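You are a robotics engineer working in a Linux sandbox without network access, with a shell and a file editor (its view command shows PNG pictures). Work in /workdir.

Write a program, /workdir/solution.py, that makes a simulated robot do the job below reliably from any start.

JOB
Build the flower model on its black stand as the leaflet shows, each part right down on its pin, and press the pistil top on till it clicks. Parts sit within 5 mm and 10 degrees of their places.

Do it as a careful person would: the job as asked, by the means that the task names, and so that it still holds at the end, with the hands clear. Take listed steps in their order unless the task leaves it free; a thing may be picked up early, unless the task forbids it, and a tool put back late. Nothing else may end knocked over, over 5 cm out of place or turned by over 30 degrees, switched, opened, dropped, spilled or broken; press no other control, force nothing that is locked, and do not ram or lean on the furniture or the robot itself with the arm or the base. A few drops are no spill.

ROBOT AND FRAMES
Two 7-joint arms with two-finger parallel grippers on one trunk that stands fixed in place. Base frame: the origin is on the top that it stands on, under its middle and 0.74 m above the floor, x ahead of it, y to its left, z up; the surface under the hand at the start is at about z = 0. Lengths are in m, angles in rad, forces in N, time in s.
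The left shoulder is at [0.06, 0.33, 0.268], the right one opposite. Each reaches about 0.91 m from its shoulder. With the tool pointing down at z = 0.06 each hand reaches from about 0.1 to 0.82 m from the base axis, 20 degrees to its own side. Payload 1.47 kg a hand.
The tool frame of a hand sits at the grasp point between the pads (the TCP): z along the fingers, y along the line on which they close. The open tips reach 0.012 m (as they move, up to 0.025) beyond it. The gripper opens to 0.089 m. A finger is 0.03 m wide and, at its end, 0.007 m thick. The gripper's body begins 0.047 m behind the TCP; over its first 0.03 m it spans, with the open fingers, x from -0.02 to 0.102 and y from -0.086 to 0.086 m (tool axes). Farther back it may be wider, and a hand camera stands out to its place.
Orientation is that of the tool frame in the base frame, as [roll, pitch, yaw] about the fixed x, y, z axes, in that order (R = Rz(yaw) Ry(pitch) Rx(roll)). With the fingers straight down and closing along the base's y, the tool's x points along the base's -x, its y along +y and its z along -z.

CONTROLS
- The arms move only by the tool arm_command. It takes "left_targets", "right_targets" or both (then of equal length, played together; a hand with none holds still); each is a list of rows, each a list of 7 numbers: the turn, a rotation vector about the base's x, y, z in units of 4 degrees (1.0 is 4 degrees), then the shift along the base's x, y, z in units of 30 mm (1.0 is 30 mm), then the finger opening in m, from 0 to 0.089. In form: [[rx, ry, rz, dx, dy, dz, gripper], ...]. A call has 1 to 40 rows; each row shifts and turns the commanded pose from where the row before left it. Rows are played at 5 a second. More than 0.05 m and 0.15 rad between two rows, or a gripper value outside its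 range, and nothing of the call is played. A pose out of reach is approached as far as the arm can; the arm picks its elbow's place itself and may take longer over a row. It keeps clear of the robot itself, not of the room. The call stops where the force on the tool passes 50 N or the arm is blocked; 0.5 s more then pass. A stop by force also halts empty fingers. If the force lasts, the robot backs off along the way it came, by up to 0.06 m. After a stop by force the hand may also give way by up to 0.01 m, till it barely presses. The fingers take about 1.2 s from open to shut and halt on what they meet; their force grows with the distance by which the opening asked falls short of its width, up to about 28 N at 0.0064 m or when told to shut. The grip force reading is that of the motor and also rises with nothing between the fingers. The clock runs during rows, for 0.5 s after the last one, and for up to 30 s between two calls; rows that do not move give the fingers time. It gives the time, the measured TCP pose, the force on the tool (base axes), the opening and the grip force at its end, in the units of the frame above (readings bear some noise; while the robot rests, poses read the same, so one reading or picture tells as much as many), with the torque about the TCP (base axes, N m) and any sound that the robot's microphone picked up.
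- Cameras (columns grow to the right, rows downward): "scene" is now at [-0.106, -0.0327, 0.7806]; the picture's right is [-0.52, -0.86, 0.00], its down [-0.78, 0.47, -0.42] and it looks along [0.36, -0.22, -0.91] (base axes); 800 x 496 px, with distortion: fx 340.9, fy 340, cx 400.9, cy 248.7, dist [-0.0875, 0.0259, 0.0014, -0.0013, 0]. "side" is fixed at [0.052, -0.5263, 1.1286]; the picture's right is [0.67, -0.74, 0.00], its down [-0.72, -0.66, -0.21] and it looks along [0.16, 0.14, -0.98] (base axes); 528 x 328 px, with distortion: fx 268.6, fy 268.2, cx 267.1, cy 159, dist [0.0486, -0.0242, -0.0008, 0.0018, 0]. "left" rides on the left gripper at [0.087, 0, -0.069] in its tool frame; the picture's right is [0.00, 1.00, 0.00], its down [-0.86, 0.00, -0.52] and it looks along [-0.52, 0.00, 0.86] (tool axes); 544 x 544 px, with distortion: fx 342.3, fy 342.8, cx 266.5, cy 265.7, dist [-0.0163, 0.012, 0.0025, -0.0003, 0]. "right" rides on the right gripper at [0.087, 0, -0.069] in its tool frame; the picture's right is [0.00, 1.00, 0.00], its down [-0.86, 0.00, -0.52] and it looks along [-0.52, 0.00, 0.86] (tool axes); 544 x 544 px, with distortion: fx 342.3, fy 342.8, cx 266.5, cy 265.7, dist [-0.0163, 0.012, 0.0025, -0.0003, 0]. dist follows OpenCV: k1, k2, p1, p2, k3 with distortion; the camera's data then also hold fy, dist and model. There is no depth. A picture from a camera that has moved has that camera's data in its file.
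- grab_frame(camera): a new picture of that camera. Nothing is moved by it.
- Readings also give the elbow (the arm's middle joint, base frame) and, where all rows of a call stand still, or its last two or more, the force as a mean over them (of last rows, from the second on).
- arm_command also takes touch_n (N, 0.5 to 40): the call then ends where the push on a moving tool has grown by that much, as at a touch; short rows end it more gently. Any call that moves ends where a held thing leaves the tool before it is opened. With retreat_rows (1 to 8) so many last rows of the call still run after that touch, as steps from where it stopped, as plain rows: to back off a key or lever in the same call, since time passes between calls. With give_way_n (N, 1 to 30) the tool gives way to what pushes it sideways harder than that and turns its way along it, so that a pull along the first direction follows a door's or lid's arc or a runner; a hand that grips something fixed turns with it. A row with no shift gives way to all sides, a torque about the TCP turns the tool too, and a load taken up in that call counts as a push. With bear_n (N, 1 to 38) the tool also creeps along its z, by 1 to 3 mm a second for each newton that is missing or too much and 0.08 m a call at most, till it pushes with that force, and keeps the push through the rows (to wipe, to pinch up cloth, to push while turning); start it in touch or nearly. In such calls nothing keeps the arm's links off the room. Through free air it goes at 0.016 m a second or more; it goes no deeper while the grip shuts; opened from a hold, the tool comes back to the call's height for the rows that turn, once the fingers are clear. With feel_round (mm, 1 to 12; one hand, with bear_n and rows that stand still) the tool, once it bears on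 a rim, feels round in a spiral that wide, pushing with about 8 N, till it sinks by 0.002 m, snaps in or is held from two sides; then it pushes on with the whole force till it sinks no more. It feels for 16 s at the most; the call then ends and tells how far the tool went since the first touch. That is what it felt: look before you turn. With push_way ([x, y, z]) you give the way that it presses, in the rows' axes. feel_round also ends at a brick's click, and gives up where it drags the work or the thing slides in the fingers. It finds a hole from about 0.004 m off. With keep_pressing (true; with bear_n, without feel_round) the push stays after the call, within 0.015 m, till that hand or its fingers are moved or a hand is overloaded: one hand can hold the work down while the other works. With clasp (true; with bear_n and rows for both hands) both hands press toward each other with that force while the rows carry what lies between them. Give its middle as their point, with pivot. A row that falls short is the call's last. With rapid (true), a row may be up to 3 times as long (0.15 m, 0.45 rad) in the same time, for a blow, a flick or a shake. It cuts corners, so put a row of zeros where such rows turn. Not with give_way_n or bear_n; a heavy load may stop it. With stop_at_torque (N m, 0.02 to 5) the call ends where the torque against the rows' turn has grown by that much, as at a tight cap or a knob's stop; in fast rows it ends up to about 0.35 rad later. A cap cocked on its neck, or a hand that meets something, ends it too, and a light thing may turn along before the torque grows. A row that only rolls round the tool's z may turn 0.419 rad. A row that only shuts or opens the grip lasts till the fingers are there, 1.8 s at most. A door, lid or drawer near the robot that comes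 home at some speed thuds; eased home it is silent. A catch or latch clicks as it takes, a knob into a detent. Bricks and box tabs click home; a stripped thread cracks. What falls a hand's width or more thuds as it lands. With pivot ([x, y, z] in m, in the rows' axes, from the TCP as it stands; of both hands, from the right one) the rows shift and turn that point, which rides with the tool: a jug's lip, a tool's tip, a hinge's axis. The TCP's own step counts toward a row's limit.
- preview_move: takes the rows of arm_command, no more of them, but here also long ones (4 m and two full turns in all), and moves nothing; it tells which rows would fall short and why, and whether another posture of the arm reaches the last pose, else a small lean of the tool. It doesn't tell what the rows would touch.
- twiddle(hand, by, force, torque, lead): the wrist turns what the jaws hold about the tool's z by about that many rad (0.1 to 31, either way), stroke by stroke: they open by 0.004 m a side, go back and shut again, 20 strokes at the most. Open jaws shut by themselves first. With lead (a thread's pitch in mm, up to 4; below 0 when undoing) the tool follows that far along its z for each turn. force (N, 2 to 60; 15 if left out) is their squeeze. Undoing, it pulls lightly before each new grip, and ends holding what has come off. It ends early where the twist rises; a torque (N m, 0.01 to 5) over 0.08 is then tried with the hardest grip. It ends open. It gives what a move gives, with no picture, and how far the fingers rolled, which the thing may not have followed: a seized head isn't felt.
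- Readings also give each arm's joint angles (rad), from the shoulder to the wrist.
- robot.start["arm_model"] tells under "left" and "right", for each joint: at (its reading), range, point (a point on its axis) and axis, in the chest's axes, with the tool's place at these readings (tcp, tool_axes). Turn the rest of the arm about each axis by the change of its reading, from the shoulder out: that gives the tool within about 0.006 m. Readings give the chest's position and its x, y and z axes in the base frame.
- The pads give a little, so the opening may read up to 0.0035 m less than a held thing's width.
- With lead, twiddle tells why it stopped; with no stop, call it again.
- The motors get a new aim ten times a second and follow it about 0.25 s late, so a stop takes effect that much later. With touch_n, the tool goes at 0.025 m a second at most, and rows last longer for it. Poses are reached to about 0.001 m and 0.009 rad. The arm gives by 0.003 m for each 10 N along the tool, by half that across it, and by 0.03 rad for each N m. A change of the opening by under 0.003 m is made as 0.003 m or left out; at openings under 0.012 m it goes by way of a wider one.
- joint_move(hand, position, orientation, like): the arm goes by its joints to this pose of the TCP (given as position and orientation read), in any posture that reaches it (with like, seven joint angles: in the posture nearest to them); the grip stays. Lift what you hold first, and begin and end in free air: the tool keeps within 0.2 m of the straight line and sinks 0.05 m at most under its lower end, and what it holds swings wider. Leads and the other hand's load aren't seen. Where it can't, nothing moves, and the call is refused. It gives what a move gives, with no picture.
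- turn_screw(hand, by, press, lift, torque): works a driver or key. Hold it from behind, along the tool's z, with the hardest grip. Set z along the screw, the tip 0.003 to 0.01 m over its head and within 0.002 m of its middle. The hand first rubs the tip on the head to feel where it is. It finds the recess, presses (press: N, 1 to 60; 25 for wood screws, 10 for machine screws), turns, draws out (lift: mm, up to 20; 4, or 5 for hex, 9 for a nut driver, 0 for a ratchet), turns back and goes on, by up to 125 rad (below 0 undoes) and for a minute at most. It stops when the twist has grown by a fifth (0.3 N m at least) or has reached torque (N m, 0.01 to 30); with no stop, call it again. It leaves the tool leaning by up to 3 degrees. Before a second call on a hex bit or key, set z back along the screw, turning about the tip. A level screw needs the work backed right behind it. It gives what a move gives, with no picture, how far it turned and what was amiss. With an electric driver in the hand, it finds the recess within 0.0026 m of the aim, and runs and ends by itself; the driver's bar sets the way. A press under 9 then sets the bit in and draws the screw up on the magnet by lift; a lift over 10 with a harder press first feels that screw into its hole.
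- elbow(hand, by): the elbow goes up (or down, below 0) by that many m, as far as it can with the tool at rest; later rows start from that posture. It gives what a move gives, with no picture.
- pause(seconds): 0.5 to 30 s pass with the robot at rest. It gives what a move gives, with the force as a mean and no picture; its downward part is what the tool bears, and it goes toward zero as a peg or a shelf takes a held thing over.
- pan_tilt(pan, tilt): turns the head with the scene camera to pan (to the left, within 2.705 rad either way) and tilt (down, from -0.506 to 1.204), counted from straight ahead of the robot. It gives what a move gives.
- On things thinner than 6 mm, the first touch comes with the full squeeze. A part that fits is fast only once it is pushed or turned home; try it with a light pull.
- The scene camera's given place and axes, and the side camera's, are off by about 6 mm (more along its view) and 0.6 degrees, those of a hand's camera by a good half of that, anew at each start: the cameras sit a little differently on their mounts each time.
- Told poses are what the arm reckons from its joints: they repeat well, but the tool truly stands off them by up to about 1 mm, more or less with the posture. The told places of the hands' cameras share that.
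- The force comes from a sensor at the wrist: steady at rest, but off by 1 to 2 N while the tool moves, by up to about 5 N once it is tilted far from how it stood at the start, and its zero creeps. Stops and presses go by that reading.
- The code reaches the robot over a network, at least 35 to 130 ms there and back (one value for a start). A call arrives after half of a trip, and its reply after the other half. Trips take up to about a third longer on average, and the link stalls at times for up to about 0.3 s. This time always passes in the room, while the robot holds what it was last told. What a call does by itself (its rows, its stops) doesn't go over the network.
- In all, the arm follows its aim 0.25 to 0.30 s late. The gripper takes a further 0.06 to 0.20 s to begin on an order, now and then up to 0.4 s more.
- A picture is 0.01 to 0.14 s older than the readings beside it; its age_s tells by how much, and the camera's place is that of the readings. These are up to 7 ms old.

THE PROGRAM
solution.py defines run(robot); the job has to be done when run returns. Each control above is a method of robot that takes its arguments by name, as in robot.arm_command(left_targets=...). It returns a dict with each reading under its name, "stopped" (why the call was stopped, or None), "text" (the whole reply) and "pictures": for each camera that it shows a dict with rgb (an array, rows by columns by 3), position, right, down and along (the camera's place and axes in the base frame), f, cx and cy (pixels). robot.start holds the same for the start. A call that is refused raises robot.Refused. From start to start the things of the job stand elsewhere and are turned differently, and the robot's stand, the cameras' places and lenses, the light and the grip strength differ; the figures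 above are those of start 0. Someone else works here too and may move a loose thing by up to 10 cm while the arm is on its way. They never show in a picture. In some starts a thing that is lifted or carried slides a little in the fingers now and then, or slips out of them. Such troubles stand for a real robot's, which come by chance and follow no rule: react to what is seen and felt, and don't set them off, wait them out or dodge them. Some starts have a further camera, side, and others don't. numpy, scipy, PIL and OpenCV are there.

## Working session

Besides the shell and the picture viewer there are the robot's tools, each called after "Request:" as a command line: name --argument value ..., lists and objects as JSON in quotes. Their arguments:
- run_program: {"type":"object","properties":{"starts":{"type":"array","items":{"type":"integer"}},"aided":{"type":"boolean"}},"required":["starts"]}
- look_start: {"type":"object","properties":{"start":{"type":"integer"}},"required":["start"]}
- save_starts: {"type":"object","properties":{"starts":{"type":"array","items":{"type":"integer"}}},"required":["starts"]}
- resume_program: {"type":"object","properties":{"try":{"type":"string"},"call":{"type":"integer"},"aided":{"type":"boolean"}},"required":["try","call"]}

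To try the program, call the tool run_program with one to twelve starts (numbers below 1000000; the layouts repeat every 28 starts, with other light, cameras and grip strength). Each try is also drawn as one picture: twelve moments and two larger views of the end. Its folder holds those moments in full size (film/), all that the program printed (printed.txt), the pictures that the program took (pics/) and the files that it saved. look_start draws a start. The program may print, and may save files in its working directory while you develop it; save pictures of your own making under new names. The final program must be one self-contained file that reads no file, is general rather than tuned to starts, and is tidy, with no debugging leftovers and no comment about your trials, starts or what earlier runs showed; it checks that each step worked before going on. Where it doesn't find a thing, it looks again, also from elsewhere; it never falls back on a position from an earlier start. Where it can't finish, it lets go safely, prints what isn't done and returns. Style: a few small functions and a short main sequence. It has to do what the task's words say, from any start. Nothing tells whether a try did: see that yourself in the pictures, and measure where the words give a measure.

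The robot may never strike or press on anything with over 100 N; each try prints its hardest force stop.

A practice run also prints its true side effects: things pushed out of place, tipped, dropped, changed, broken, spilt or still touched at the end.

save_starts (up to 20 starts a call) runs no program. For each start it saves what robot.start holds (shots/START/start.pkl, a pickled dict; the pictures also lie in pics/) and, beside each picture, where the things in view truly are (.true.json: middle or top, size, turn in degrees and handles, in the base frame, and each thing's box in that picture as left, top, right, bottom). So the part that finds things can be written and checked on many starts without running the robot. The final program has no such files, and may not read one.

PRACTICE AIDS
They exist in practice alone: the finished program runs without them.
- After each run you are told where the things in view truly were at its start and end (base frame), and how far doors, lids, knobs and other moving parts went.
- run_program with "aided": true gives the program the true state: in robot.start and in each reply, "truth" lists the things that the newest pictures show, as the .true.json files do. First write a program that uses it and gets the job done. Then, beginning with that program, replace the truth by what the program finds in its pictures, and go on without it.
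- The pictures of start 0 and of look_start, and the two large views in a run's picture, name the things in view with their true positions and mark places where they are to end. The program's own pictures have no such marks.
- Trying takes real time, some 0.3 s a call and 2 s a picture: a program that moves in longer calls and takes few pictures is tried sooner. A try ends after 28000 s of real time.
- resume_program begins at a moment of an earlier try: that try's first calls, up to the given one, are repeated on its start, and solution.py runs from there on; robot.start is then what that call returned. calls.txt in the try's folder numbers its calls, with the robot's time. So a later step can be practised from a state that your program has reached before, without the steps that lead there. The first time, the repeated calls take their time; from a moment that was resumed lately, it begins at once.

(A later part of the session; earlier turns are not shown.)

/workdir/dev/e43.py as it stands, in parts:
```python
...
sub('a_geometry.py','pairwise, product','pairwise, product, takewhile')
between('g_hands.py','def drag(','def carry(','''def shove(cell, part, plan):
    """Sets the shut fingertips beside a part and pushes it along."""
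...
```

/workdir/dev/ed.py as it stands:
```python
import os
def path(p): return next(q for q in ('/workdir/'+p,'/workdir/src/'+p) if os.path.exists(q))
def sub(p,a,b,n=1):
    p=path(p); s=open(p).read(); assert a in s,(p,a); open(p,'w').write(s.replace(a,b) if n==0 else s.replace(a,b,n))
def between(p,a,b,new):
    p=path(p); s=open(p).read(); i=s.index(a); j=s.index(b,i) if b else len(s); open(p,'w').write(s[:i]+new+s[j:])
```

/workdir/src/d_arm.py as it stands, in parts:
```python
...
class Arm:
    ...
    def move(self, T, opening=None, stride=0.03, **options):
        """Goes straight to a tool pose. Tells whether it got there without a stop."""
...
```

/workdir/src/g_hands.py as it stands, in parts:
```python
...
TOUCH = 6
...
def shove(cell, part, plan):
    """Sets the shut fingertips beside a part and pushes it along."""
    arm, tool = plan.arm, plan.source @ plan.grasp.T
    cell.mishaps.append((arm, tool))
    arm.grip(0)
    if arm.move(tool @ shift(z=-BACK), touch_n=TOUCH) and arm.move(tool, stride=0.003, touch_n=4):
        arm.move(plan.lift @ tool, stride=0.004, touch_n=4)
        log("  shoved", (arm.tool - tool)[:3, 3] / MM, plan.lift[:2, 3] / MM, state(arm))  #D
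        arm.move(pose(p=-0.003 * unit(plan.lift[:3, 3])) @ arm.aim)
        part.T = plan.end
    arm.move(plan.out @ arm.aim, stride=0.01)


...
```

Request:
run_program --starts '[5,8,1,9]'

```text
start 5: the program ran to its end; ended at 511 s after 202 calls; force stops 0; side effects: none; picture: runs/028_start5/film.png
truly, at the start (base frame, m): flower model stand middle [0.302, -0.089, 0.058], turned -88.0 degrees; model leaf middle [0.427, 0.394, 0.013], turned 91.0 degrees; model leaf middle [0.268, -0.429, 0.029], turned -4.0 degrees; narrow sepal middle [0.492, -0.325, 0.01], turned -177.0 degrees; model petal middle [0.187, 0.346, 0.01], turned -3.0 degrees; stamen middle [0.321, -0.24, 0.042], turned -94.0 degrees; narrow sepal middle [0.453, -0.128, 0.01], turned 91.0 degrees; model petal middle [0.261, 0.221, 0.036], turned 1.0 degrees; stamen middle [0.318, -0.279, 0.042], turned -94.0 degrees; model petal middle [0.166, 0.087, 0.005], turned 173.0 degrees; stamen middle [0.316, -0.318, 0.042], turned -94.0 degrees; narrow sepal middle [0.189, -0.248, 0.01], turned 54.0 degrees; model petal middle [0.501, 0.256, 0.005], turned -107.0 degrees; stamen middle [0.313, -0.357, 0.042], turned -94.0 degrees; narrow sepal middle [0.508, -0.401, 0.01], turned 153.0 degrees; model petal middle [0.377, 0.14, 0.036], turned 1.0 degrees
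truly, at the end (base frame, m): flower model stand middle [0.302, -0.089, 0.058], turned -88.0 degrees; model leaf middle [0.45, 0.401, 0.011], turned 99.0 degrees; model leaf middle [0.271, -0.431, 0.029], turned -3.0 degrees; narrow sepal middle [0.492, -0.325, 0.01], turned -177.0 degrees; model petal middle [0.191, 0.373, 0.006], turned 8.0 degrees; stamen middle [0.322, -0.241, 0.042], turned -93.0 degrees; narrow sepal middle [0.453, -0.128, 0.01], turned 91.0 degrees; model petal middle [0.26, 0.219, 0.037], turned -2.0 degrees; stamen middle [0.32, -0.28, 0.042], turned -93.0 degrees; narrow sepal middle [0.07, -0.448, 0.01], turned 152.0 degrees; model petal middle [0.166, 0.087, 0.005], turned 173.0 degrees; stamen middle [0.318, -0.319, 0.042], turned -93.0 degrees; narrow sepal middle [0.156, -0.217, 0.01], turned 58.0 degrees; model petal middle [0.501, 0.256, 0.005], turned -107.0 degrees; stamen middle [0.315, -0.358, 0.042], turned -93.0 degrees; narrow sepal middle [0.508, -0.401, 0.01], turned 153.0 degrees

start 8: the program ran to its end; ended at 344 s after 139 calls; force stops 0; side effects: none; picture: runs/028_start8/film.png
truly, at the start (base frame, m): flower model stand middle [0.22, -0.106, 0.058], turned 175.0 degrees; model leaf middle [0.521, 0.24, 0.009], turned -131.0 degrees; model leaf middle [0.162, -0.546, 0.014], turned 60.0 degrees; narrow sepal middle [0.358, -0.297, 0.027], turned 0.0 degrees; model petal middle [0.223, 0.289, 0.011], turned 59.0 degrees; stamen middle [0.273, -0.291, 0.042], turned -90.0 degrees; narrow sepal middle [0.04, -0.206, 0.01], turned 174.0 degrees; model petal middle [0.207, 0.163, 0.036], turned 3.0 degrees; stamen middle [0.273, -0.33, 0.042], turned -90.0 degrees; narrow sepal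 middle [0.533, -0.482, 0.01], turned 68.0 degrees; model petal middle [0.212, 0.08, 0.036], turned 3.0 degrees; stamen middle [0.273, -0.369, 0.042], turned -90.0 degrees; narrow sepal middle [0.507, -0.38, 0.01], turned 55.0 degrees; model petal middle [0.322, 0.169, 0.036], turned 3.0 degrees; stamen middle [0.273, -0.408, 0.042], turned -90.0 degrees; narrow sepal middle [0.37, -0.526, 0.014], turned 107.0 degrees
truly, at the end (base frame, m): flower model stand middle [0.22, -0.106, 0.058], turned 175.0 degrees; model leaf middle [0.521, 0.24, 0.009], turned -131.0 degrees; model leaf middle [0.139, -0.529, 0.012], turned 97.0 degrees; narrow sepal middle [0.358, -0.297, 0.027], turned 0.0 degrees; model petal middle [0.201, 0.286, 0.011], turned 67.0 degrees; stamen middle [0.273, -0.291, 0.042], turned -90.0 degrees; narrow sepal middle [0.047, -0.184, 0.01], turned 156.0 degrees; model petal middle [0.207, 0.163, 0.036], turned 3.0 degrees; stamen middle [0.273, -0.33, 0.042], turned -90.0 degrees; narrow sepal middle [0.533, -0.482, 0.01], turned 68.0 degrees; model petal middle [0.212, 0.08, 0.036], turned 3.0 degrees; stamen middle [0.273, -0.369, 0.042], turned -90.0 degrees; narrow sepal middle [0.507, -0.38, 0.01], turned 55.0 degrees; model petal middle [0.322, 0.169, 0.036], turned 3.0 degrees; stamen middle [0.273, -0.408, 0.042], turned -90.0 degrees; narrow sepal middle [0.37, -0.526, 0.014], turned 107.0 degrees

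start 1: the program ran to its end; ended at 369 s after 162 calls; force stops 0; side effects: none; picture: runs/028_start1/film.png
truly, at the start (base frame, m): flower model stand middle [0.318, -0.122, 0.058], turned -91.0 degrees; model leaf middle [0.425, 0.344, 0.009], turned 118.0 degrees; model leaf middle [0.147, -0.601, 0.009], turned 1.0 degrees; narrow sepal middle [0.114, -0.188, 0.01], turned -142.0 degrees; model petal middle [0.25, 0.248, 0.011], turned 128.0 degrees; stamen middle [0.323, -0.341, 0.042], turned -90.0 degrees; narrow sepal middle [0.253, -0.619, 0.01], turned -152.0 degrees; model petal middle [0.278, 0.125, 0.036], turned 0.0 degrees; stamen middle [0.323, -0.38, 0.042], turned -90.0 degrees; narrow sepal middle [0.441, -0.324, 0.011], turned 180.0 degrees; model petal middle [0.278, 0.042, 0.036], turned 0.0 degrees; stamen middle [0.323, -0.419, 0.042], turned -90.0 degrees; narrow sepal middle [0.146, -0.461, 0.01], turned 173.0 degrees; model petal middle [0.393, 0.125, 0.036], turned 0.0 degrees; stamen middle [0.323, -0.458, 0.042], turned -90.0 degrees; narrow sepal middle [0.499, -0.471, 0.01], turned 109.0 degrees
truly, at the end (base frame, m): flower model stand middle [0.318, -0.122, 0.058], turned -91.0 degrees; model leaf middle [0.425, 0.344, 0.009], turned 118.0 degrees; model leaf middle [0.142, -0.573, 0.009], turned 23.0 degrees; narrow sepal middle [0.096, -0.171, 0.01], turned -151.0 degrees; model petal middle [0.23, 0.238, 0.012], turned 142.0 degrees; stamen middle [0.323, -0.341, 0.042], turned -90.0 degrees; narrow sepal middle [0.253, -0.619, 0.01], turned -152.0 degrees; model petal middle [0.278, 0.125, 0.036], turned 0.0 degrees; stamen middle [0.323, -0.38, 0.042], turned -90.0 degrees; narrow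 sepal middle [0.441, -0.324, 0.011], turned 180.0 degrees; model petal middle [0.278, 0.042, 0.036], turned 0.0 degrees; stamen middle [0.323, -0.419, 0.042], turned -90.0 degrees; narrow sepal middle [0.146, -0.461, 0.01], turned 173.0 degrees; model petal middle [0.393, 0.125, 0.036], turned 0.0 degrees; stamen middle [0.323, -0.458, 0.042], turned -90.0 degrees; narrow sepal middle [0.499, -0.471, 0.01], turned 109.0 degrees

start 9: the program ran to its end; ended at 365 s after 163 calls; force stops 0; side effects: none; picture: runs/028_start9/film.png
truly, at the start (base frame, m): flower model stand middle [0.347, -0.191, 0.058], turned 5.0 degrees; model leaf middle [0.45, 0.264, 0.009], turned -110.0 degrees; model leaf middle [0.24, -0.531, 0.014], turned 6.0 degrees; narrow sepal middle [0.172, -0.148, 0.01], turned -31.0 degrees; model petal middle [0.21, 0.251, 0.01], turned -21.0 degrees; stamen middle [0.323, -0.341, 0.042], turned -90.0 degrees; narrow sepal middle [0.511, -0.37, 0.01], turned -73.0 degrees; model petal middle [0.251, 0.115, 0.036], turned 5.0 degrees; stamen middle [0.323, -0.38, 0.042], turned -90.0 degrees; narrow sepal middle [0.414, -0.583, 0.012], turned 135.0 degrees; model petal middle [0.233, -0.013, 0.011], turned -118.0 degrees; stamen middle [0.323, -0.419, 0.042], turned -90.0 degrees; narrow sepal middle [0.094, -0.212, 0.01], turned 154.0 degrees; model petal middle [0.366, 0.126, 0.036], turned 5.0 degrees; stamen middle [0.323, -0.458, 0.042], turned -90.0 degrees; narrow sepal middle [0.314, -0.605, 0.01], turned 6.0 degrees
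truly, at the end (base frame, m): flower model stand middle [0.347, -0.191, 0.058], turned 5.0 degrees; model leaf middle [0.45, 0.264, 0.009], turned -110.0 degrees; model leaf middle [0.233, -0.533, 0.014], turned 1.0 degrees; narrow sepal middle [0.169, -0.146, 0.01], turned -29.0 degrees; model petal middle [0.163, 0.241, 0.01], turned -15.0 degrees; stamen middle [0.323, -0.341, 0.042], turned -90.0 degrees; narrow sepal middle [0.511, -0.37, 0.01], turned -73.0 degrees; model petal middle [0.251, 0.115, 0.036], turned 5.0 degrees; stamen middle [0.323, -0.38, 0.042], turned -90.0 degrees; narrow sepal middle [0.414, -0.583, 0.012], turned 135.0 degrees; model petal middle [0.233, -0.013, 0.011], turned -118.0 degrees; stamen middle [0.323, -0.419, 0.042], turned -90.0 degrees; narrow sepal middle [0.094, -0.212, 0.01], turned 154.0 degrees; model petal middle [0.366, 0.126, 0.036], turned 5.0 degrees; stamen middle [0.323, -0.458, 0.042], turned -90.0 degrees; narrow sepal middle [0.314, -0.605, 0.01], turned 6.0 degrees
```

```bash
cd /workdir; for s in 5 8 1 9; do echo == $s; cut -c1-170 runs/028_start$s/log.txt; done; tail -3 my/mem.txt; sort -k3 -n my/mem.txt | head -2
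```

```text
== 5
41 47 survey [301.4 -88.9  0.9][0.1 0. 1.8] lea76 cup74 lea73 pet72 pet72 sep70 sep70 pet68 pet67 sta66 sta63 sep61 pet59 sta58 sta56 sep54 cor53 pis53 sta52 sep50
41 47 sepal clear [0.08, -0.43, 0.01] r w0+0 tip[5, -34, 20] lean 40/40 to [0.08, -0.47]
46 83   inspect sepal 2 0.63 moved [0.4 0.3 2. ] tilt 16
46 83   plan r w0+0 tip[6, -34, 17] lean 40/40 to [0.08, -0.47]
52 128   shoved [-41.4 -40.3  -0.5] [-40.1 -40.1] open 0.0 F[ 0.1  0.6 -0.6] 
59 140   inspect sepal 2 0.52 moved [21.7 10.8 -1.3] tilt 76
59 140 EXP True
59 140 pistil clear [0.17, -0.31, 0.01] r w0+0 tip[-12, 20, 43] lean 20/20 to [0.17, -0.39]
65 150   inspect pistil 2 0.52 moved [-0.7 -0.1  0.5] tilt 97
65 150   plan r w0+0 tip[-7, 22, 43] lean 20/20 to [0.17, -0.39]
75 177   shoved [ 11.3 -45.2   0.9] [ 16.3 -60.9] open 0.0 F[-0.5 -0.1 -0.6] stop
84 190   inspect pistil 2 0.62 moved [-0.3 27.7  1.3] tilt 97
84 190 EXP True
84 190 petal clear [0.19, 0.35, 0.01] l w0+0 tip[33, -50, 11] lean 20/20 to [0.14, 0.37]
98 229   inspect petal 2 0.65 moved [ 0.6  0.4 -1.1] tilt 30
98 229   plan l w0+0 tip[33, -49, 11] lean 20/20 to [0.14, 0.37]
106 259   shoved [-0.5 39.   1.5] [-0.  38.5] open 0.0 F[ 0.2 -0.4 -0.4] 
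117 278   inspect petal 2 0.58 moved [ 3.8  2.4 -3.7] tilt 33
117 278 EXP True
117 278 sepal clear [0.19, -0.25, 0.01] r w0+0 tip[21, -30, 19] lean 20/20 to [0.14, -0.24]
129 305   inspect sepal 2 0.64 moved [ 0.2  0.3 -0.7] tilt 15
129 305   plan r w0+0 tip[21, -30, 20] lean 20/20 to [0.14, -0.24]
139 336   shoved [-41.3  42.1   1.1] [-42.2  42.2] open 0.0 F[ 0.3 -0.2 -0.1] 
155 385   inspect sepal 2 0.71 moved [-1.2 -0.8  0.2] tilt 16
155 385 EXP True
155 385 leaf clear [0.43, 0.39, 0.01] l w0+0 tip[55, 41, 16] lean 0/0 to [0.47, 0.34]
158 417   DEVIATION [0.33, 0.23, 0.04, -0.03, -0.53, 0.12, 0.3] [1.7, -0.99, 0.69, 1.62, -0.09, 0.85, -0.12]
159 420   DEVIATION [0.5, 0.62, -0.02, -0.08, -0.27, 0.43, 0.48] [1.01, -1.17, 1.0, 2.08, -0.55, 1.88, -0.39]
167 434   inspect leaf 2 0.69 moved [0.5 0.4 1.8] tilt 23
167 434   plan l w0+0 tip[55, 41, 15] lean 0/0 to [0.47, 0.34]
172 450   shoved [ 57.  -14.7  -0.1] [ 57.  -15.3] open 0.0 F[ 0.5 -0.1 -0.2] 
179 459   inspect leaf 2 0.67 moved [-19.7  18.2  -2. ] tilt 61
179 459 EXP True
179 459 cup clear [0.46, 0.03, 0.01] r w0+0 tip[28, 21, 3] lean 0/0 to [0.44, 0.02]
186 473   inspect cup 2 0.82 moved [ 0.6  1.5 -0.2] tilt 0
186 473   plan r w0+0 tip[28, 21, 3] lean 0/0 to [0.44, 0.02]
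191 488   shoved [-33.1 -19.1  -0.4] [-33.3 -19.3] open 0.0 F[ 0.  -0.4 -0.2] 
199 503   inspect cup 2 0.82 moved [-6.7 -4.4  0.2] tilt 0
199 503 EXP True
202 511 END real 610 cpu 198
== 8
40 53 survey [219.8 -107.  -0.4][-0.3 -0. -94.7] sep67 sep66 sta66 sep66 pet65 pet65 sta65 pet64 pet64 pet62 sep62 sta62 lea59 sta58 sta57 lea56 cor54 sep52 cup36 pis35
40 53 cup clear [0.05, -0.41, 0.01] r w0+0 tip[-36, -4, 2] lean 40/40 to [0.09, -0.43]
45 91   inspect cup 2 0.79 moved [-2.   2.1 -4.9] tilt 0
45 91   plan r w0+0 tip[-35, -13, 7] lean 40/40 to [0.09, -0.43]
50 123   shoved [ 48.7 -28.2   0.4] [ 49.4 -28.5] open 0.0 F[ 0.8 -0.2 -1.1] 
58 139   inspect cup 2 0.66 moved [-25.4  23.4  -1. ] tilt 0
58 139 EXP True
58 139 sepal clear [0.04, -0.21, 0.01] r w0+0 tip[70, 4, 25] lean 20/20 to [0.1, -0.21]
61 157   DEVIATION [0.5, 0.33, 0.07, 0.05, 0.06, -0.15, 0.65] [0.63, -1.45, 0.57, 1.97, 0.22, 2.53, -2.84]
65 165   inspect sepal 2 0.69 moved [1.2 0.6 0.9] tilt 17
65 165   plan r w0+0 tip[27, 35, 30] lean 40/40 to [0.08, -0.19]
70 187   shoved [19.  32.5  0.2] [19.2 33.3] open 0.0 F[-0.7 -0.4  1.7] 
75 196   REFUSED joint_move 0.78
76 197   DEVIATION [0.4, 0.15, -0.0, -0.04, -0.18, 0.23, 0.25] [1.84, -1.21, 0.36, 2.06, -0.58, 1.85, -1.39]
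82 212   DEVIATION [-0.53, 2.52, 2.55, -0.24, 0.31, 0.88, 2.61] [2.04, -1.3, 0.28, 2.31, -0.29, 1.9, -2.6]
86 217   inspect sepal 2 0.68 moved [-6.1  0.5 -0.2] tilt 16
86 217 EXP True
86 217 petal clear [0.22, 0.29, 0.01] l w0+0 tip[85, -31, 63] lean 0/0 to [0.18, 0.23]
88 226   DEVIATION [0.41, 0.33, 0.07, -0.02, -0.29, 0.11, 0.37] [1.76, -1.11, 0.73, 1.69, -0.12, 1.92, -0.7]
89 229   DEVIATION [-1.54, 0.41, -1.26, -0.07, 1.78, 0.37, -1.07] [2.9, -1.11, 0.34, 1.17, -0.58, 1.98, 0.3]
96 244   DEVIATION [0.31, -0.0, -0.3, -0.0, -0.0, 0.0, 0.0] [-0.73, -0.0, 0.66, 2.07, 0.02, 1.21, -0.79]
98 248   inspect petal 2 0.58 moved [ 0.1  1.2 -0.5] tilt 39
98 248   plan r w0+0 tip[93, -41, 67] lean 20/20 to [0.17, 0.24]
107 274   shoved [-37.6 -10.2  -0.1] [-37.6 -10.1] open 0.0 F[ 0.6 -0.2 -0.4] 
116 291   inspect petal 2 0.54 moved [ 1.8  3.6 -0.2] tilt 38
116 291 EXP True
116 291 leaf clear [0.16, -0.55, 0.01] r w0+0 tip[18, -16, -16] lean 0/0 to [0.13, -0.55]
123 303   inspect leaf 2 0.62 moved [-0.3  0.9 -0.7] tilt 65
123 303   plan r w0+0 tip[44, -13, 1] lean 20/20 to [0.13, -0.55]
129 323   shoved [-29.4  50.8   0.8] [-29.2  50.7] open 0.0 F[0.1 0.3 0.1] 
137 336   inspect leaf 2 0.65 moved [ -0.5 -21.5  -2.4] tilt 63
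137 336 EXP True
139 344 END real 438 cpu 125
== 1
39 50 survey [317.5 -122.9  0.4][-0. -0. -1.2] lea72 pet71 pet70 pet70 pet69 sep69 pet68 cup55 cor54 sep53 sta53 lea50 sep49 sta47 sep46 sta46 sta43 pis42 sep42 sta39
39 50 cup clear [0.16, -0.39, 0.01] r w0+0 tip[-33, -13, 10] lean 20/20 to [0.19, -0.36]
46 96   inspect cup 2 0.64 moved [0.4 1.6 2. ] tilt 0
46 96   plan r w0+0 tip[-32, -21, 8] lean 20/20 to [0.18, -0.35]
54 119   shoved [30.7 50.4  0.8] [29.3 50.7] open 0.0 F[-0.2 -0.7 -0.1] 
63 134   inspect cup 2 0.69 moved [ 2.5  0.1 -0.2] tilt 0
63 134 EXP True
63 134 sepal clear [0.11, -0.19, 0.01] r w0+0 tip[29, 35, 17] lean 20/20 to [0.1, -0.15]
73 155   inspect sepal 2 0.58 moved [1.3 1.5 2.5] tilt 16
73 155   plan r w0+0 tip[30, 35, 15] lean 20/20 to [0.1, -0.15]
79 175   shoved [-50.7  30.    0.6] [-50.7  29.3] open 0.0 F[ 0.  -0.7 -0.1] 
87 192   DEVIATION [-1.46, 0.37, -1.11, -0.02, 1.42, 0.06, -1.15] [0.8, -1.16, 0.31, 1.19, -0.66, 2.18, 2.0]
88 192   REFUSED joint_move 1.22
90 196   REFUSED joint_move 0.61
91 199   DEVIATION [0.36, 0.3, 1.06, -0.12, -0.66, 0.22, 0.59] [-0.37, -1.5, 0.11, 0.78, -0.09, 2.49, 1.26]
95 204   inspect sepal 2 0.49 moved [20.4 -4.7 -1.2] tilt 76
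95 204 EXP True
95 204 petal clear [0.25, 0.25, 0.01] r w0+0 tip[35, -52, 24] lean 0/0 to [0.24, 0.19]
107 249   inspect petal 2 0.62 moved [-1.4  1.4  0.3] tilt 38
107 249   plan r w0+0 tip[43, -54, 36] lean 20/20 to [0.26, 0.2]
113 268   shoved [-32.3 -18.2   1.6] [-33.3 -19.3] open 0.0 F[ 0.1 -0.5 -0.3] 
121 280   inspect petal 2 0.6 moved [2.  2.4 1.6] tilt 39
121 280 EXP True
121 280 leaf clear [0.15, -0.6, 0.01] r w0+0 tip[61, -23, -8] lean 0/0 to [0.08, -0.58]
128 295   inspect leaf 2 0.53 moved [ 0.7  2.  -0.6] tilt 49
128 295   plan r w0+0 tip[61, -24, -8] lean 0/0 to [0.08, -0.58]
133 311   shoved [-36.4  62.5  -0.3] [-36.3  62.9] open 0.0 F[ 0.3 -1.  -0.6] 
141 324   inspect leaf 2 0.53 moved [ 18.2 -10.3   0.4] tilt 48
141 324 EXP True
141 324 core clear [0.36, -0.27, 0.01] r w0+0 tip[17, 22, 3] lean 0/0 to [0.35, -0.29]
148 335   inspect core 2 0.51 moved [-0.1  2.  -0.2] tilt 0
148 335   plan r w0+0 tip[17, 23, 3] lean 0/0 to [0.35, -0.29]
153 352   shoved [-19.4 -32.8  -0.2] [-19.2 -33.3] open 0.0 F[ 0.2 -0.8 -0.8] 
160 364   inspect core 2 0.54 moved [-3.9 -7.8  0.3] tilt 0
160 364 EXP True
162 369 END real 436 cpu 97
== 9
40 51 survey [347.6 -190.9  0.1][0.1 -0. 94.9] cup84 sep78 lea77 sta75 sta74 sta73 sta72 pis68 sep63 sta61 cor57 sep55 pet55 sep43 lea43 pet43 pet43 pet42 pet40 sep38
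40 51 core clear [0.19, -0.41, 0.01] r w0+0 tip[-3, 18, 43] lean 20/20 to [0.21, -0.36]
45 88   inspect core 2 0.72 moved [0.2 1.1 2.1] tilt 90
45 88   plan r w0+0 tip[-4, -17, -18] lean 20/20 to [0.19, -0.37]
53 114   shoved [14.4 56.3  0.5] [15.3 56.9] open 0.0 F[ 0.4 -0.7  0.3] 
61 128   inspect core 2 0.75 moved [  1.8 -34.5   0.6] tilt 90
61 128 EXP True
61 128 pistil clear [0.17, -0.46, 0.01] r w0+0 tip[9, 10, -19] lean 0/0 to [0.16, -0.46]
68 143   inspect pistil 2 0.67 moved [-2.7  7.1 -0.2] tilt 97
68 143   plan r w0+0 tip[-1, 2, -18] lean 0/0 to [0.16, -0.45]
71 152   DEVIATION [-0.79, 0.4, 0.04, -0.48, -2.61, -2.14, 2.71] [-0.59, -1.13, 0.12, 2.3, 0.68, 0.8, -2.13]
72 155   DEVIATION [-0.73, -0.02, 0.24, -0.07, 0.21, -0.26, 0.43] [-0.93, -0.69, -0.05, 2.03, -0.76, -1.25, -0.07]
80 174   shoved [-50.7 -27.5   0.5] [-50.7 -29.2] open 0.0 F[-0.1  0.4  0.1] 
88 189   inspect pistil 2 0.66 moved [-5.8 -2.9 -0.1] tilt 97
88 189 EXP True
88 189 petal clear [0.21, 0.25, 0.01] l w0+0 tip[81, -7, 63] lean 20/20 to [0.14, 0.27]
98 211   inspect petal 2 0.52 moved [-1.3  2.4  1.6] tilt 26
98 211   plan r w0+0 tip[100, 40, 55] lean 20/20 to [0.12, 0.27]
107 239   shoved [-57.9  -0.6   1.2] [-58.5   0. ] open 0.0 F[0.5 0.2 0.4] 
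115 253   inspect petal 2 0.61 moved [-1.2 -9.   0.4] tilt 26
115 253 EXP True
115 253 sepal clear [0.17, -0.15, 0.01] l w0+0 tip[81, -14, 20] lean 0/0 to [0.11, -0.1]
124 274   inspect sepal 2 0.7 moved [-2.4  0.7 -1.5] tilt 17
124 274   plan r w0+0 tip[78, -13, 24] lean 0/0 to [0.11, -0.1]
135 302   shoved [-6.7  6.7 -0.1] [-41.7  41.7] open 0.0 F[0.2 0.  0.3] stop
143 314   inspect sepal 2 0.77 moved [ 29.8 -29.9   1.1] tilt 17
143 314 EXP True
143 314 leaf clear [0.24, -0.53, 0.01] r w0+0 tip[77, -29, 12] lean 20/20 to [0.16, -0.55]
149 328   inspect leaf 2 0.62 moved [-0.3  1.6  1.3] tilt 39
149 328   plan r w0+0 tip[99, 5, 43] lean 20/20 to [0.18, -0.55]
154 349   shoved [-17.5  -5.7   1. ] [-36.2  -9.7] open 0.0 F[0.2 1.1 0.7] stop
161 359   inspect leaf 2 0.65 moved [17.2  4.1  0. ] tilt 39
161 359 EXP True
163 364 END real 422 cpu 85
12:07:10 avail 3612 
12:07:20 avail 3607 
12:07:30 avail 3605 
11:59:07 avail 2740 284 260 262 263 
11:58:57 avail 2764 262 260 262 263 
```

```bash
cd /workdir/dev; cat > e1.py <<'EOF'
from ed import *
sub('g_hands.py','''arm.move(plan.lift @ tool, stride=0.004, touch_n=4)''','''arm.move(plan.lift @ tool, stride=0.003, touch_n=TOUCH)''')
EOF
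PYTHONPATH=. python e1.py; cd ..; dev/build.sh dev/xlog.py; cd dev; (OMP_NUM_THREADS=1 timeout 560 python t13.py 5 12 3 > ../my/o1.txt 2>&1 &); OMP_NUM_THREADS=1 timeout 560 python t13.py 8 9 13 > ../my/o2.txt 2>&1; sleep 5; cat ../my/o1.txt ../my/o2.txt
```

```text
layout 5
  clear sepal 19 15 r w25+11 tip[27, 0, 25] lean 3/4 to [0.53, -0.49] 3s
   no press for leaf
   no press for leaf
  direct cup 23 0 l w33+11 tip[-11, 0, 12] lean 24/24 to [0.3, -0.09] 8s
  direct pistil 22 97 r w8+11 tip[3, 0, 30] lean 37/60 to [0.3, -0.09] 3s
   slow route 3
   slow route 6
  time 68
layout 12
   no press for leaf
  detour leaf 20 47 r w12+6 tip[-5, 0, 12] lean 43/6 to [0.52, -0.15] 1s
   no press for leaf
   slow route 3
  detour pistil 18 98 r w19+11 tip[3, 0, 78] lean 2/0 to [0.59, -0.18] 2s
  direct pistil 18 96 r w19+11 tip[3, 0, 54] lean 36/60 to [0.32, 0.05] 0s
  detour petal 6 38 r w13+11 tip[-4, 0, 3] lean 2/4 to [0.51, -0.15] 1s
  time 60
layout 3
   no press for leaf
  detour leaf 20 49 l w12+11 tip[-14, 0, 17] lean 54/30 to [0.56, -0.16] 1s
   slow route 3
   no press for leaf
  sideways sepal 22 74 r w6+11 tip[30, -1, 27] lean 2/76 to [0.35, -0.49] 1s
  direct cup 23 0 r w33+11 tip[-6, 0, 10] lean 0/0 to [0.33, -0.44] 9s
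  detour pistil 21 98 r w33+11 tip[12, 0, 2] lean 2/0 to [0.08, -0.58] 2s
  direct pistil 21 96 r w8+11 tip[-1, 0, 32] lean 36/60 to [0.32, -0.44] 2s
   slow route 9
  detour petal 8 38 r w13+11 tip[-1, 0, 5] lean 2/4 to [0.05, -0.6] 1s
  time 84
layout 8
  clear leaf 19 64 r w4+11 tip[48, -10, 34] lean 16/37 to [0.42, 0.35] 3s
  detour leaf 19 48 l w12+6 tip[8, 0, 26] lean 56/42 to [0.08, 0.15] 3s
   no free way for the left arm
   no press for leaf
  clear leaf 20 48 l w24+11 tip[-8, 7, 4] lean 3/3 to [0.42, 0.32] 4s
   slow route 13
  detour leaf 20 48 l w12+11 tip[-9, 0, 12] lean 45/6 to [0.53, 0.28] 2s
   slow route 4
   no press for leaf
   slow route 15
  clear cup 23 0 r w0+0 tip[-37, -8, 7] lean 40/40 to [0.09, -0.43] 30s
  direct cup 23 0 r w33+11 tip[-11, 0, 12] lean 24/24 to [0.22, -0.11] 7s
  direct core 24 0 r w19+11 tip[0, 0, 14] lean 0/0 to [0.22, -0.11] 18s
  direct pistil 22 2 r w19+11 tip[0, 0, 54] lean 2/0 to [0.22, -0.11] 0s
  detour petal 8 38 l w13+11 tip[-4, 0, 5] lean 14/8 to [0.45, 0.29] 1s
   slow route 8
  time 316
layout 9
  clear leaf 16 40 r w24+11 tip[-9, 5, 5] lean 8/3 to [0.04, -0.61] 3s
  detour leaf 16 48 r w12+6 tip[8, 0, 26] lean 56/42 to [0.52, -0.51] 2s
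   no press for leaf
  clear leaf 20 46 r w4+11 tip[48, -10, 34] lean 37/37 to [0.06, -0.61] 4s
  detour leaf 20 48 r w12+6 tip[8, 0, 26] lean 56/42 to [0.52, -0.51] 2s
   no press for leaf
  sideways sepal 19 74 r w6+11 tip[30, -1, 27] lean 4/76 to [0.41, -0.21] 1s
   slow route 20
  direct cup 23 0 r w33+11 tip[-11, 0, 12] lean 24/24 to [0.35, -0.19] 10s
  clear core 24 90 r w24+11 tip[0, -13, 12] lean 18/18 to [0.54, -0.38] 2s
  detour core 24 90 r w19+11 tip[-9, 0, 12] lean 66/24 to [0.54, -0.47] 3s
  direct pistil 18 97 r w19+11 tip[7, 0, 56] lean 61/36 to [0.35, -0.19] 1s
  detour petal 5 39 r w13+11 tip[-1, 0, 5] lean 4/4 to [0.05, -0.59] 1s
  detour petal 9 30 r w13+11 tip[-7, 0, 6] lean 18/20 to [0.05, -0.59] 1s
  time 168
layout 13
   no press for leaf
   no press for leaf
  direct cup 23 0 r w33+11 tip[-11, 0, 12] lean 24/24 to [0.31, 0.04] 10s
  clear core 24 90 r w19+11 tip[4, 0, 15] lean 6/6 to [0.47, -0.24] 2s
  detour core 24 90 r w19+11 tip[5, 0, 12] lean 54/36 to [0.56, -0.28] 5s
  direct pistil 18 104 r w19+11 tip[-3, 0, 49] lean 68/36 to [0.31, 0.04] 5s
```

```bash
cd /workdir; cat src/c_wsearch.py
```

```text
# ---------------------------------------------------------------- finding things

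COLOURS = {"petal": "pink", "stamen": "yellow", "leaf": "green", "sepal": "green", "pistil": "green",
           "cup": "green", "core": "pale"}
SHOWS = {"left board": set(), "right board": set(), "stand": {"green", "dark", "pale"}, "leaf": {"green"},
         "sepal": {"green"}, "petal": {"pink", "pale"}, "stamen": {"yellow", "pale"}}
USUAL_TILT = {"petal": 42, "stamen": 5, "leaf": 85, "sepal": 90, "pistil": 112, "cup": 25, "core": 100}
FLAT = (0.01, 0.01, 0.0005, 0.002, 0.002, 0.2)
LEVEL = (0.01, 0.01, 0.01, 0.001, 0.001, 0.3)
NEARLY = (0.002, 0.002, 0.001, 0.02, 0.02, 0.05)
ON_PIN = (0.0005, 0.0005, 0.005, 0.05, 0.05, 0.05)
SURE, CELL = 0.35, 0.004
TABLE = grid(np.arange(-0.06, 0.68, CELL), np.arange(-1.05, 0.8, CELL), [0]).reshape(185, -1, 3)


def patch(middle, height):
    """A level square of cells around a point."""
    return grid(*np.arange(-45, 46) * CELL + middle[:2, None], [height]).reshape(91, 91, 3)


def colour_field(views, points, names, known=()):
    """How well the pictures agree that points have one of the colours: from -1 (not) to 1."""
    total, count, points = np.zeros(points.shape[:-1]), 0.5, points.astype(np.float32)
    for view in views:
        rating = (2 * view.colour(names) - 1) * view.free
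        for thing in known:
            for solid in thing.shape.solids if thing.loose or SHOWS.get(thing.kind, {*names}) & {*names} else ():
                corners = apply(inv(view.T) @ thing.T, solid[0])
                if corners[:, 2].min() > 0.02:
                    outline = cv2.convexHull(view.pixels(corners).round().astype(np.int32))
                    cv2.fillConvexPoly(rating, outline, 0)
                    cv2.polylines(rating, [outline], True, 0, 2)
        values = sample(np.dstack([rating, view.free]), view.project(points))
        total, count = total + values[..., 0], count + values[..., 1]
    return (total / count).astype(np.float32)


def circle(radius, x=0, y=0):
    a = np.arange(24) * np.pi / 12
    return np.c_[x + radius * np.cos(a), y + radius * np.sin(a)]


def rectangle(x0, x1, y0, y1):
    return np.array([(x0, y0), (x1, y0), (x1, y1), (x0, y1)])


def stand_out(image, outline, yaw=0.0, width=3):
    """How much an outline (mm), set on each cell of a top view, differs from what is around it."""
    cells = apply(turn("z", yaw), np.c_[outline, 0 * outline[:, 0]])[:, 1::-1] * MM / CELL
    half = int(np.abs(cells).max()) + width + 2
    inside = cv2.fillConvexPoly(np.zeros((2 * half + 1,) * 2, np.uint8), (16 * (cells + half)).astype(np.int32), 1, shift=4)
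    brush = cv2.getStructuringElement(cv2.MORPH_ELLIPSE, (2 * width + 1,) * 2)
    inner, outer = inside - cv2.erode(inside, brush), cv2.dilate(inside, brush) - inside
    return cv2.filter2D(image, -1, inner / inner.sum() - outer / outer.sum(), borderType=cv2.BORDER_CONSTANT)


def locate(views, marks, allowed, yaws=(0,), known=()):
    """Where on the table some marks (colours, height, outline) show best."""
    tops = [colour_field(views, TABLE + (0, 0, z * MM), names, known) for names, z, _ in marks]
    scores = np.array([sum(stand_out(top, mark[2], yaw * DEG) for top, mark in zip(tops, marks)) for yaw in yaws])
    k, i, j = np.unravel_index(np.where(allowed, scores, -9).argmax(), scores.shape)
    return pose(p=TABLE[i, j]) @ turn("z", yaws[k] * DEG)


def assembly(seated):
    """The shape of the stand with some parts on it."""
    return Shape(SHAPES["stand"].solids + [placed(part.seat, solid) for part in seated for solid in part.shape.solids], 0.02)


def find_stand(views, seated, before=None):
    """The pose of the stand, which may bear some parts already and is turned much as it was before."""
    whole = assembly(seated)
    T = locate(views, [(["green"], 72, circle(71)), (["green", "dark"], 18, circle(100))], True)
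    T = T if before is None else pose(before[:3, :3], T[:3, 3])
    sight = Sight(best_views(views, T[:3, 3] + (0, 0, 0.07), 4))
    T = max((sight.fit(whole, T @ turn("z", yaw * DEG), (5, 3, 2), FLAT) for yaw in range(-36, 36, 9)),
            key=lambda T: sight.support(whole, T))
    if before is None:
        sight = Sight(best_views(views, T[:3, 3], 8), [Thing("stand", T @ shift(z=-0.002))])
        pins = Shape([placed(seat, FLAT_PIN) for seat in SEATS["leaf"]])
        T = max((T @ turn("z", yaw * DEG) for yaw in range(0, 360, 72)), key=lambda T: sight.support(pins, T))
    return Sight(sight.views).fit(whole, T, (2, 1.5), FLAT)


def find_furnishings(views, stand):
    """The things around the stand that must be left alone."""
    ahead, left = np.moveaxis(TABLE[..., :2] - stand.T[:2, 3], -1, 0)
    board = [(["board"], 10, rectangle(-119, 119, -126, 126))]
    spices = [(["green"], 85, circle(9, -32, 0)), (["yellow"], 85, circle(9, -32, -58)),
              (["dark"], 15, circle(9, -102, 75)), (["dark"], 105, circle(7, 35, 0))]
    found = {}
    for kind, marks, allowed, yaws in (
            ("left board", board, (left > 0.2) & (left < 0.4), range(-16, 17, 2)),
            ("right board", board, (left < -0.2) & (left > -0.4), range(-16, 17, 2)),
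            ("leaflet", [(["pale"], 8, rectangle(0, 200, -210, 210))], (ahead > 0.08) & (abs(left) < 0.2), range(-10, 11)),
            ("spices", spices, abs(left) > 0.3, [0])):
        T = locate(views, marks, allowed, yaws, [stand])
        if kind != "spices":
            T = Sight(best_views(views, T[:3, 3], 6), [stand]).fit(SHAPES[kind], T, (5, 3, 2), FLAT)
        found[kind] = Thing(kind, T)
    return found


def pale_samples(kind):
    """Which of a part's surface samples are cream and not of its main colour."""
    x, _, z = SHAPES[kind].samples.T
    return {"petal": x < 0.042, "stamen": z < 0.044}.get(kind, x > 1)


def colours(kind):
    return [COLOURS[kind], "pale"][:1 + pale_samples(kind).any()]


def attitudes(kind):
    """Rotations that cover all ways in which a part may lie."""
    if kind in BLADED:
        tilts = [(k * 2.39996, np.arccos(1 - k / 54.5)) for k in range(110)]
    else:
        tilts = [(0, tilt * DEG) for tilt in ((0, 90) if kind == "core" else (0, 70, 80, 90, 98, 110, 180))]
    angles = [(*tilt, yaw * DEG) for tilt in tilts for yaw in range(0, 360, 15 if kind in BLADED or tilt[1] else 360)]
    return Rotation.from_euler("zyz", angles).as_matrix()


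def likelihood(kind, R):
    return np.where(R[..., 2, 2] > np.cos(USUAL_TILT[kind] * DEG), 1, 0.8)


def guesses(kind, views, spot, floor, known, count):
    """The poses near a spot, resting at the height `floor`, that cover most of a part's colours in the pictures."""
    shape, pale, step, random = SHAPES[kind], pale_samples(kind), 0.0025, np.random.default_rng(0)
    anchor = shape.samples[~pale].mean(0)
    reach = norm(shape.vertices - anchor).max() + 0.022
    cells = grid(*np.array([np.arange(-reach, reach, step)] * 2) + spot[:2, None], floor + np.arange(40) * step)
    size = np.r_[np.full(2, len(np.arange(-reach, reach, step))), 40]
    strides = np.array([size[1] * size[2], size[2], 1])
    field = np.concatenate([colour_field(views, cells, [colour], known) for colour in colours(kind)])
    looks = unit(np.array([view.T[:3, 3] for view in views]) - spot)

    def rate(R, places, samples, offsets=np.zeros((1, 3))):
        across = np.swapaxes(R, 1, 2)
        points = (shape.samples[:samples] - anchor) @ across + places[:, None] - cells[0]
        shown = np.maximum(shape.sample_normals[:samples] @ across @ looks.T, 0).mean(-1).astype(np.float32)
        index = np.clip((points / step).round().astype(int), 0, size - 1) @ strides + len(cells) * pale[:samples]
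        return np.array([(field.take(index + jump, mode="clip") * shown).mean(1)
                         for jump in (offsets / step).round().astype(int) @ strides]) * likelihood(kind, R)

    def resting(R):
        return floor - ((shape.vertices - anchor) @ R[:, 2].T).min(0)

    R = attitudes(kind)
    places = np.c_[np.tile(spot[:2], (len(R), 1)), resting(R)]
    offsets = grid(np.arange(-3, 4) * 0.005, np.arange(-3, 4) * 0.005, [0, BOARD_TOP])
    scores = rate(R, places, 80, offsets)
    places, scores = places + offsets[scores.argmax(0)], scores.max(0)
    marks = ((shape.samples[:20] * (1 if kind in BLADED else (0, 0, 1))) - anchor) @ np.swapaxes(R, 1, 2) + places[:, None]
    found, least = [], max(0, 0.5 * scores.max())
    while len(found) < count and scores.max() > least:
        i = scores.argmax()
        scores[norm(marks - marks[i]).mean(1) < 0.2 * shape.radius] = -1
        best, place = R[i], places[i]
        for scale in (1, 0.7, 0.4):
            steps = random.normal(0, scale, (100, 6)) * (np.arange(100) > 0)[:, None]
            turns, moved = Rotation.from_rotvec(0.1 * steps[:, 3:]).as_matrix() @ best, place + 0.002 * steps[:, :3]
            moved[:, 2] = np.clip(moved[:, 2], resting(turns), resting(turns) + BOARD_TOP)
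            k = rate(turns, moved, 250)[0].argmax()
            best, place = turns[k], moved[k]
        found.append(pose(best, place) @ pose(p=-anchor))
    return found


def colour_share(thing, sight, offset=-1.5):
    """How much a part's colours show along its outline, some pixels outside or inside it."""
    values = [0.0]
    for view, cover in zip(sight.views, sight.covers):
        _, pixels, normals = view.outline(thing.shape, thing.T, cover, creases=False)
        shares = [sample(view.colours[name], pixels + offset * normals) / 255 for name in colours(thing.kind)]
        values += list(sum(shares))
    return np.mean(values)


def rating(thing, sight):
    """How well a part's edges and colours agree with the pictures, from 0 to 1."""
    contrast = colour_share(thing, sight) - colour_share(thing, sight, 4)
    return sight.support(thing.shape, thing.T) * (0.5 * ramp(contrast, 0, 0.15) + 0.5 * ramp(contrast, 0, 0.7))


def levelled(T):
    """The pose without its tilt, or with its axis level if it lies."""
    axis = T[:3, 2]
    aim = np.array([0, 0, np.sign(axis[2])]) if abs(axis[2]) > 0.7 else unit(axis * (1, 1, 0))
    return pose(Rotation.align_vectors(aim, axis)[0].as_matrix() @ T[:3, :3], T[:3, 3])


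def refine(kind, sight, T, base):
    """A part fitted from a first guess, with its rating as `worth`. It has to lie on the table or on `base`."""
    shape = SHAPES[kind]
    fits = [(Thing(kind, sight.fit(shape, T)), 1)]
    if kind in ("cup", "core"):
        middle = pose(p=shape.centre)
        fits.append((Thing(kind, sight.fit(shape, levelled(T @ middle) @ inv(middle), spread=LEVEL)), 1.15))
    for thing, bonus in fits:
        lowest = thing.points[:, 2].min()
        aloft = min(lowest - BOARD_TOP, base.query(thing.points[::8])[0].min()) if lowest > 0.013 else 0
        thing.worth = (bonus * rating(thing, sight) * likelihood(kind, thing.T)
                       * ramp(lowest, -0.008, -0.002) * ramp(aloft, 0.02, 0.003))
    return max((thing for thing, _ in fits), key=lambda thing: thing.worth)


def find_part(kind, views, spot, floor, known, hints=()):
    """The best fit of a part that lies near a spot, at about the height `floor`."""
    near = [thing for thing in known if norm(thing.centre - spot) < thing.shape.radius + 0.12]
    sight = Sight(best_views(views, spot), near)
    starts = list(hints) + (guesses(kind, sight.views, spot, floor, near, 7) if sight.views else [])
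    base = cKDTree(np.vstack([[spot * (1, 1, 0)]] + [thing.points[::4] for thing in near if not thing.loose]))
    return max((refine(kind, sight, T, base) for T in starts), key=lambda thing: thing.worth, default=Thing(kind, pose(p=spot)))


def find_parts(views, known, wanted, area=TABLE):
    """Finds as many as it can of the wanted parts (a list of kinds) on a level area, the likeliest spots first."""
    found, spots, floor = [], area.reshape(-1, 3) + (0, 0, 0.02), area[0, 0, 2]
    for colour, heights, radius in (("pink", range(20, 62, 7), 27), ("yellow", (8, 18, 60, 66), 7),
                                    ("green", range(8, 45, 5), 14), ("pale", (14, 22, 32), 10)):
        kinds, offers = [kind for kind in wanted if COLOURS[kind] == colour], []
        if not kinds:
            continue
        tops = [colour_field(views, area + (0, 0, z * MM), [colour], known + found) for z in heights]
        if radius > 10:
            lure = 1.5 * cv2.GaussianBlur(ramp(np.max(tops, axis=0), 0, 0.6), (0, 0), radius / 10).ravel()
        else:
            lure = np.max([np.minimum(stand_out(top, circle(radius), width=1 + radius // 5), 1.5 * top + 0.7)
                           for top in tops], axis=0).ravel()
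        for _ in range(len(kinds) + 10):
            sure = [thing for thing in offers if thing.worth > SURE]
            if lure.max() < 0.3 or not lacking(kinds, sure):
                break
            spot = spots[lure.argmax()]
            lure[norm(spots - spot) < 0.018] = 0
            thing = max((find_part(kind, views, spot, floor, known + found + sure) for kind in sorted(set(kinds))),
                        key=lambda thing: thing.worth)
            if thing.worth > 0.2:
                offers.append(thing)
            if thing.worth > SURE:
                lure[cKDTree(thing.points[:, :2]).query(spots[:, :2], distance_upper_bound=0.01)[0] < 1] = 0
        found += choose(offers, kinds, found)
    return found


def choose(offers, wanted, found=()):
    """The best of some fits, as many as are wanted of each kind and no two in one place."""
    chosen = []
    for thing in sorted(offers, key=lambda thing: -thing.worth):
        if thing.kind in lacking(wanted, chosen) and not any(overlap(thing, other) for other in [*found, *chosen]):
            chosen.append(thing)
    return chosen


def lacking(wanted, found):
    return list((Counter(wanted) - Counter(thing.kind for thing in found)).elements())


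def overlap(one, other):
    return (cKDTree(other.points).query(one.points, distance_upper_bound=0.004)[0] < 1).mean() > 0.25
```

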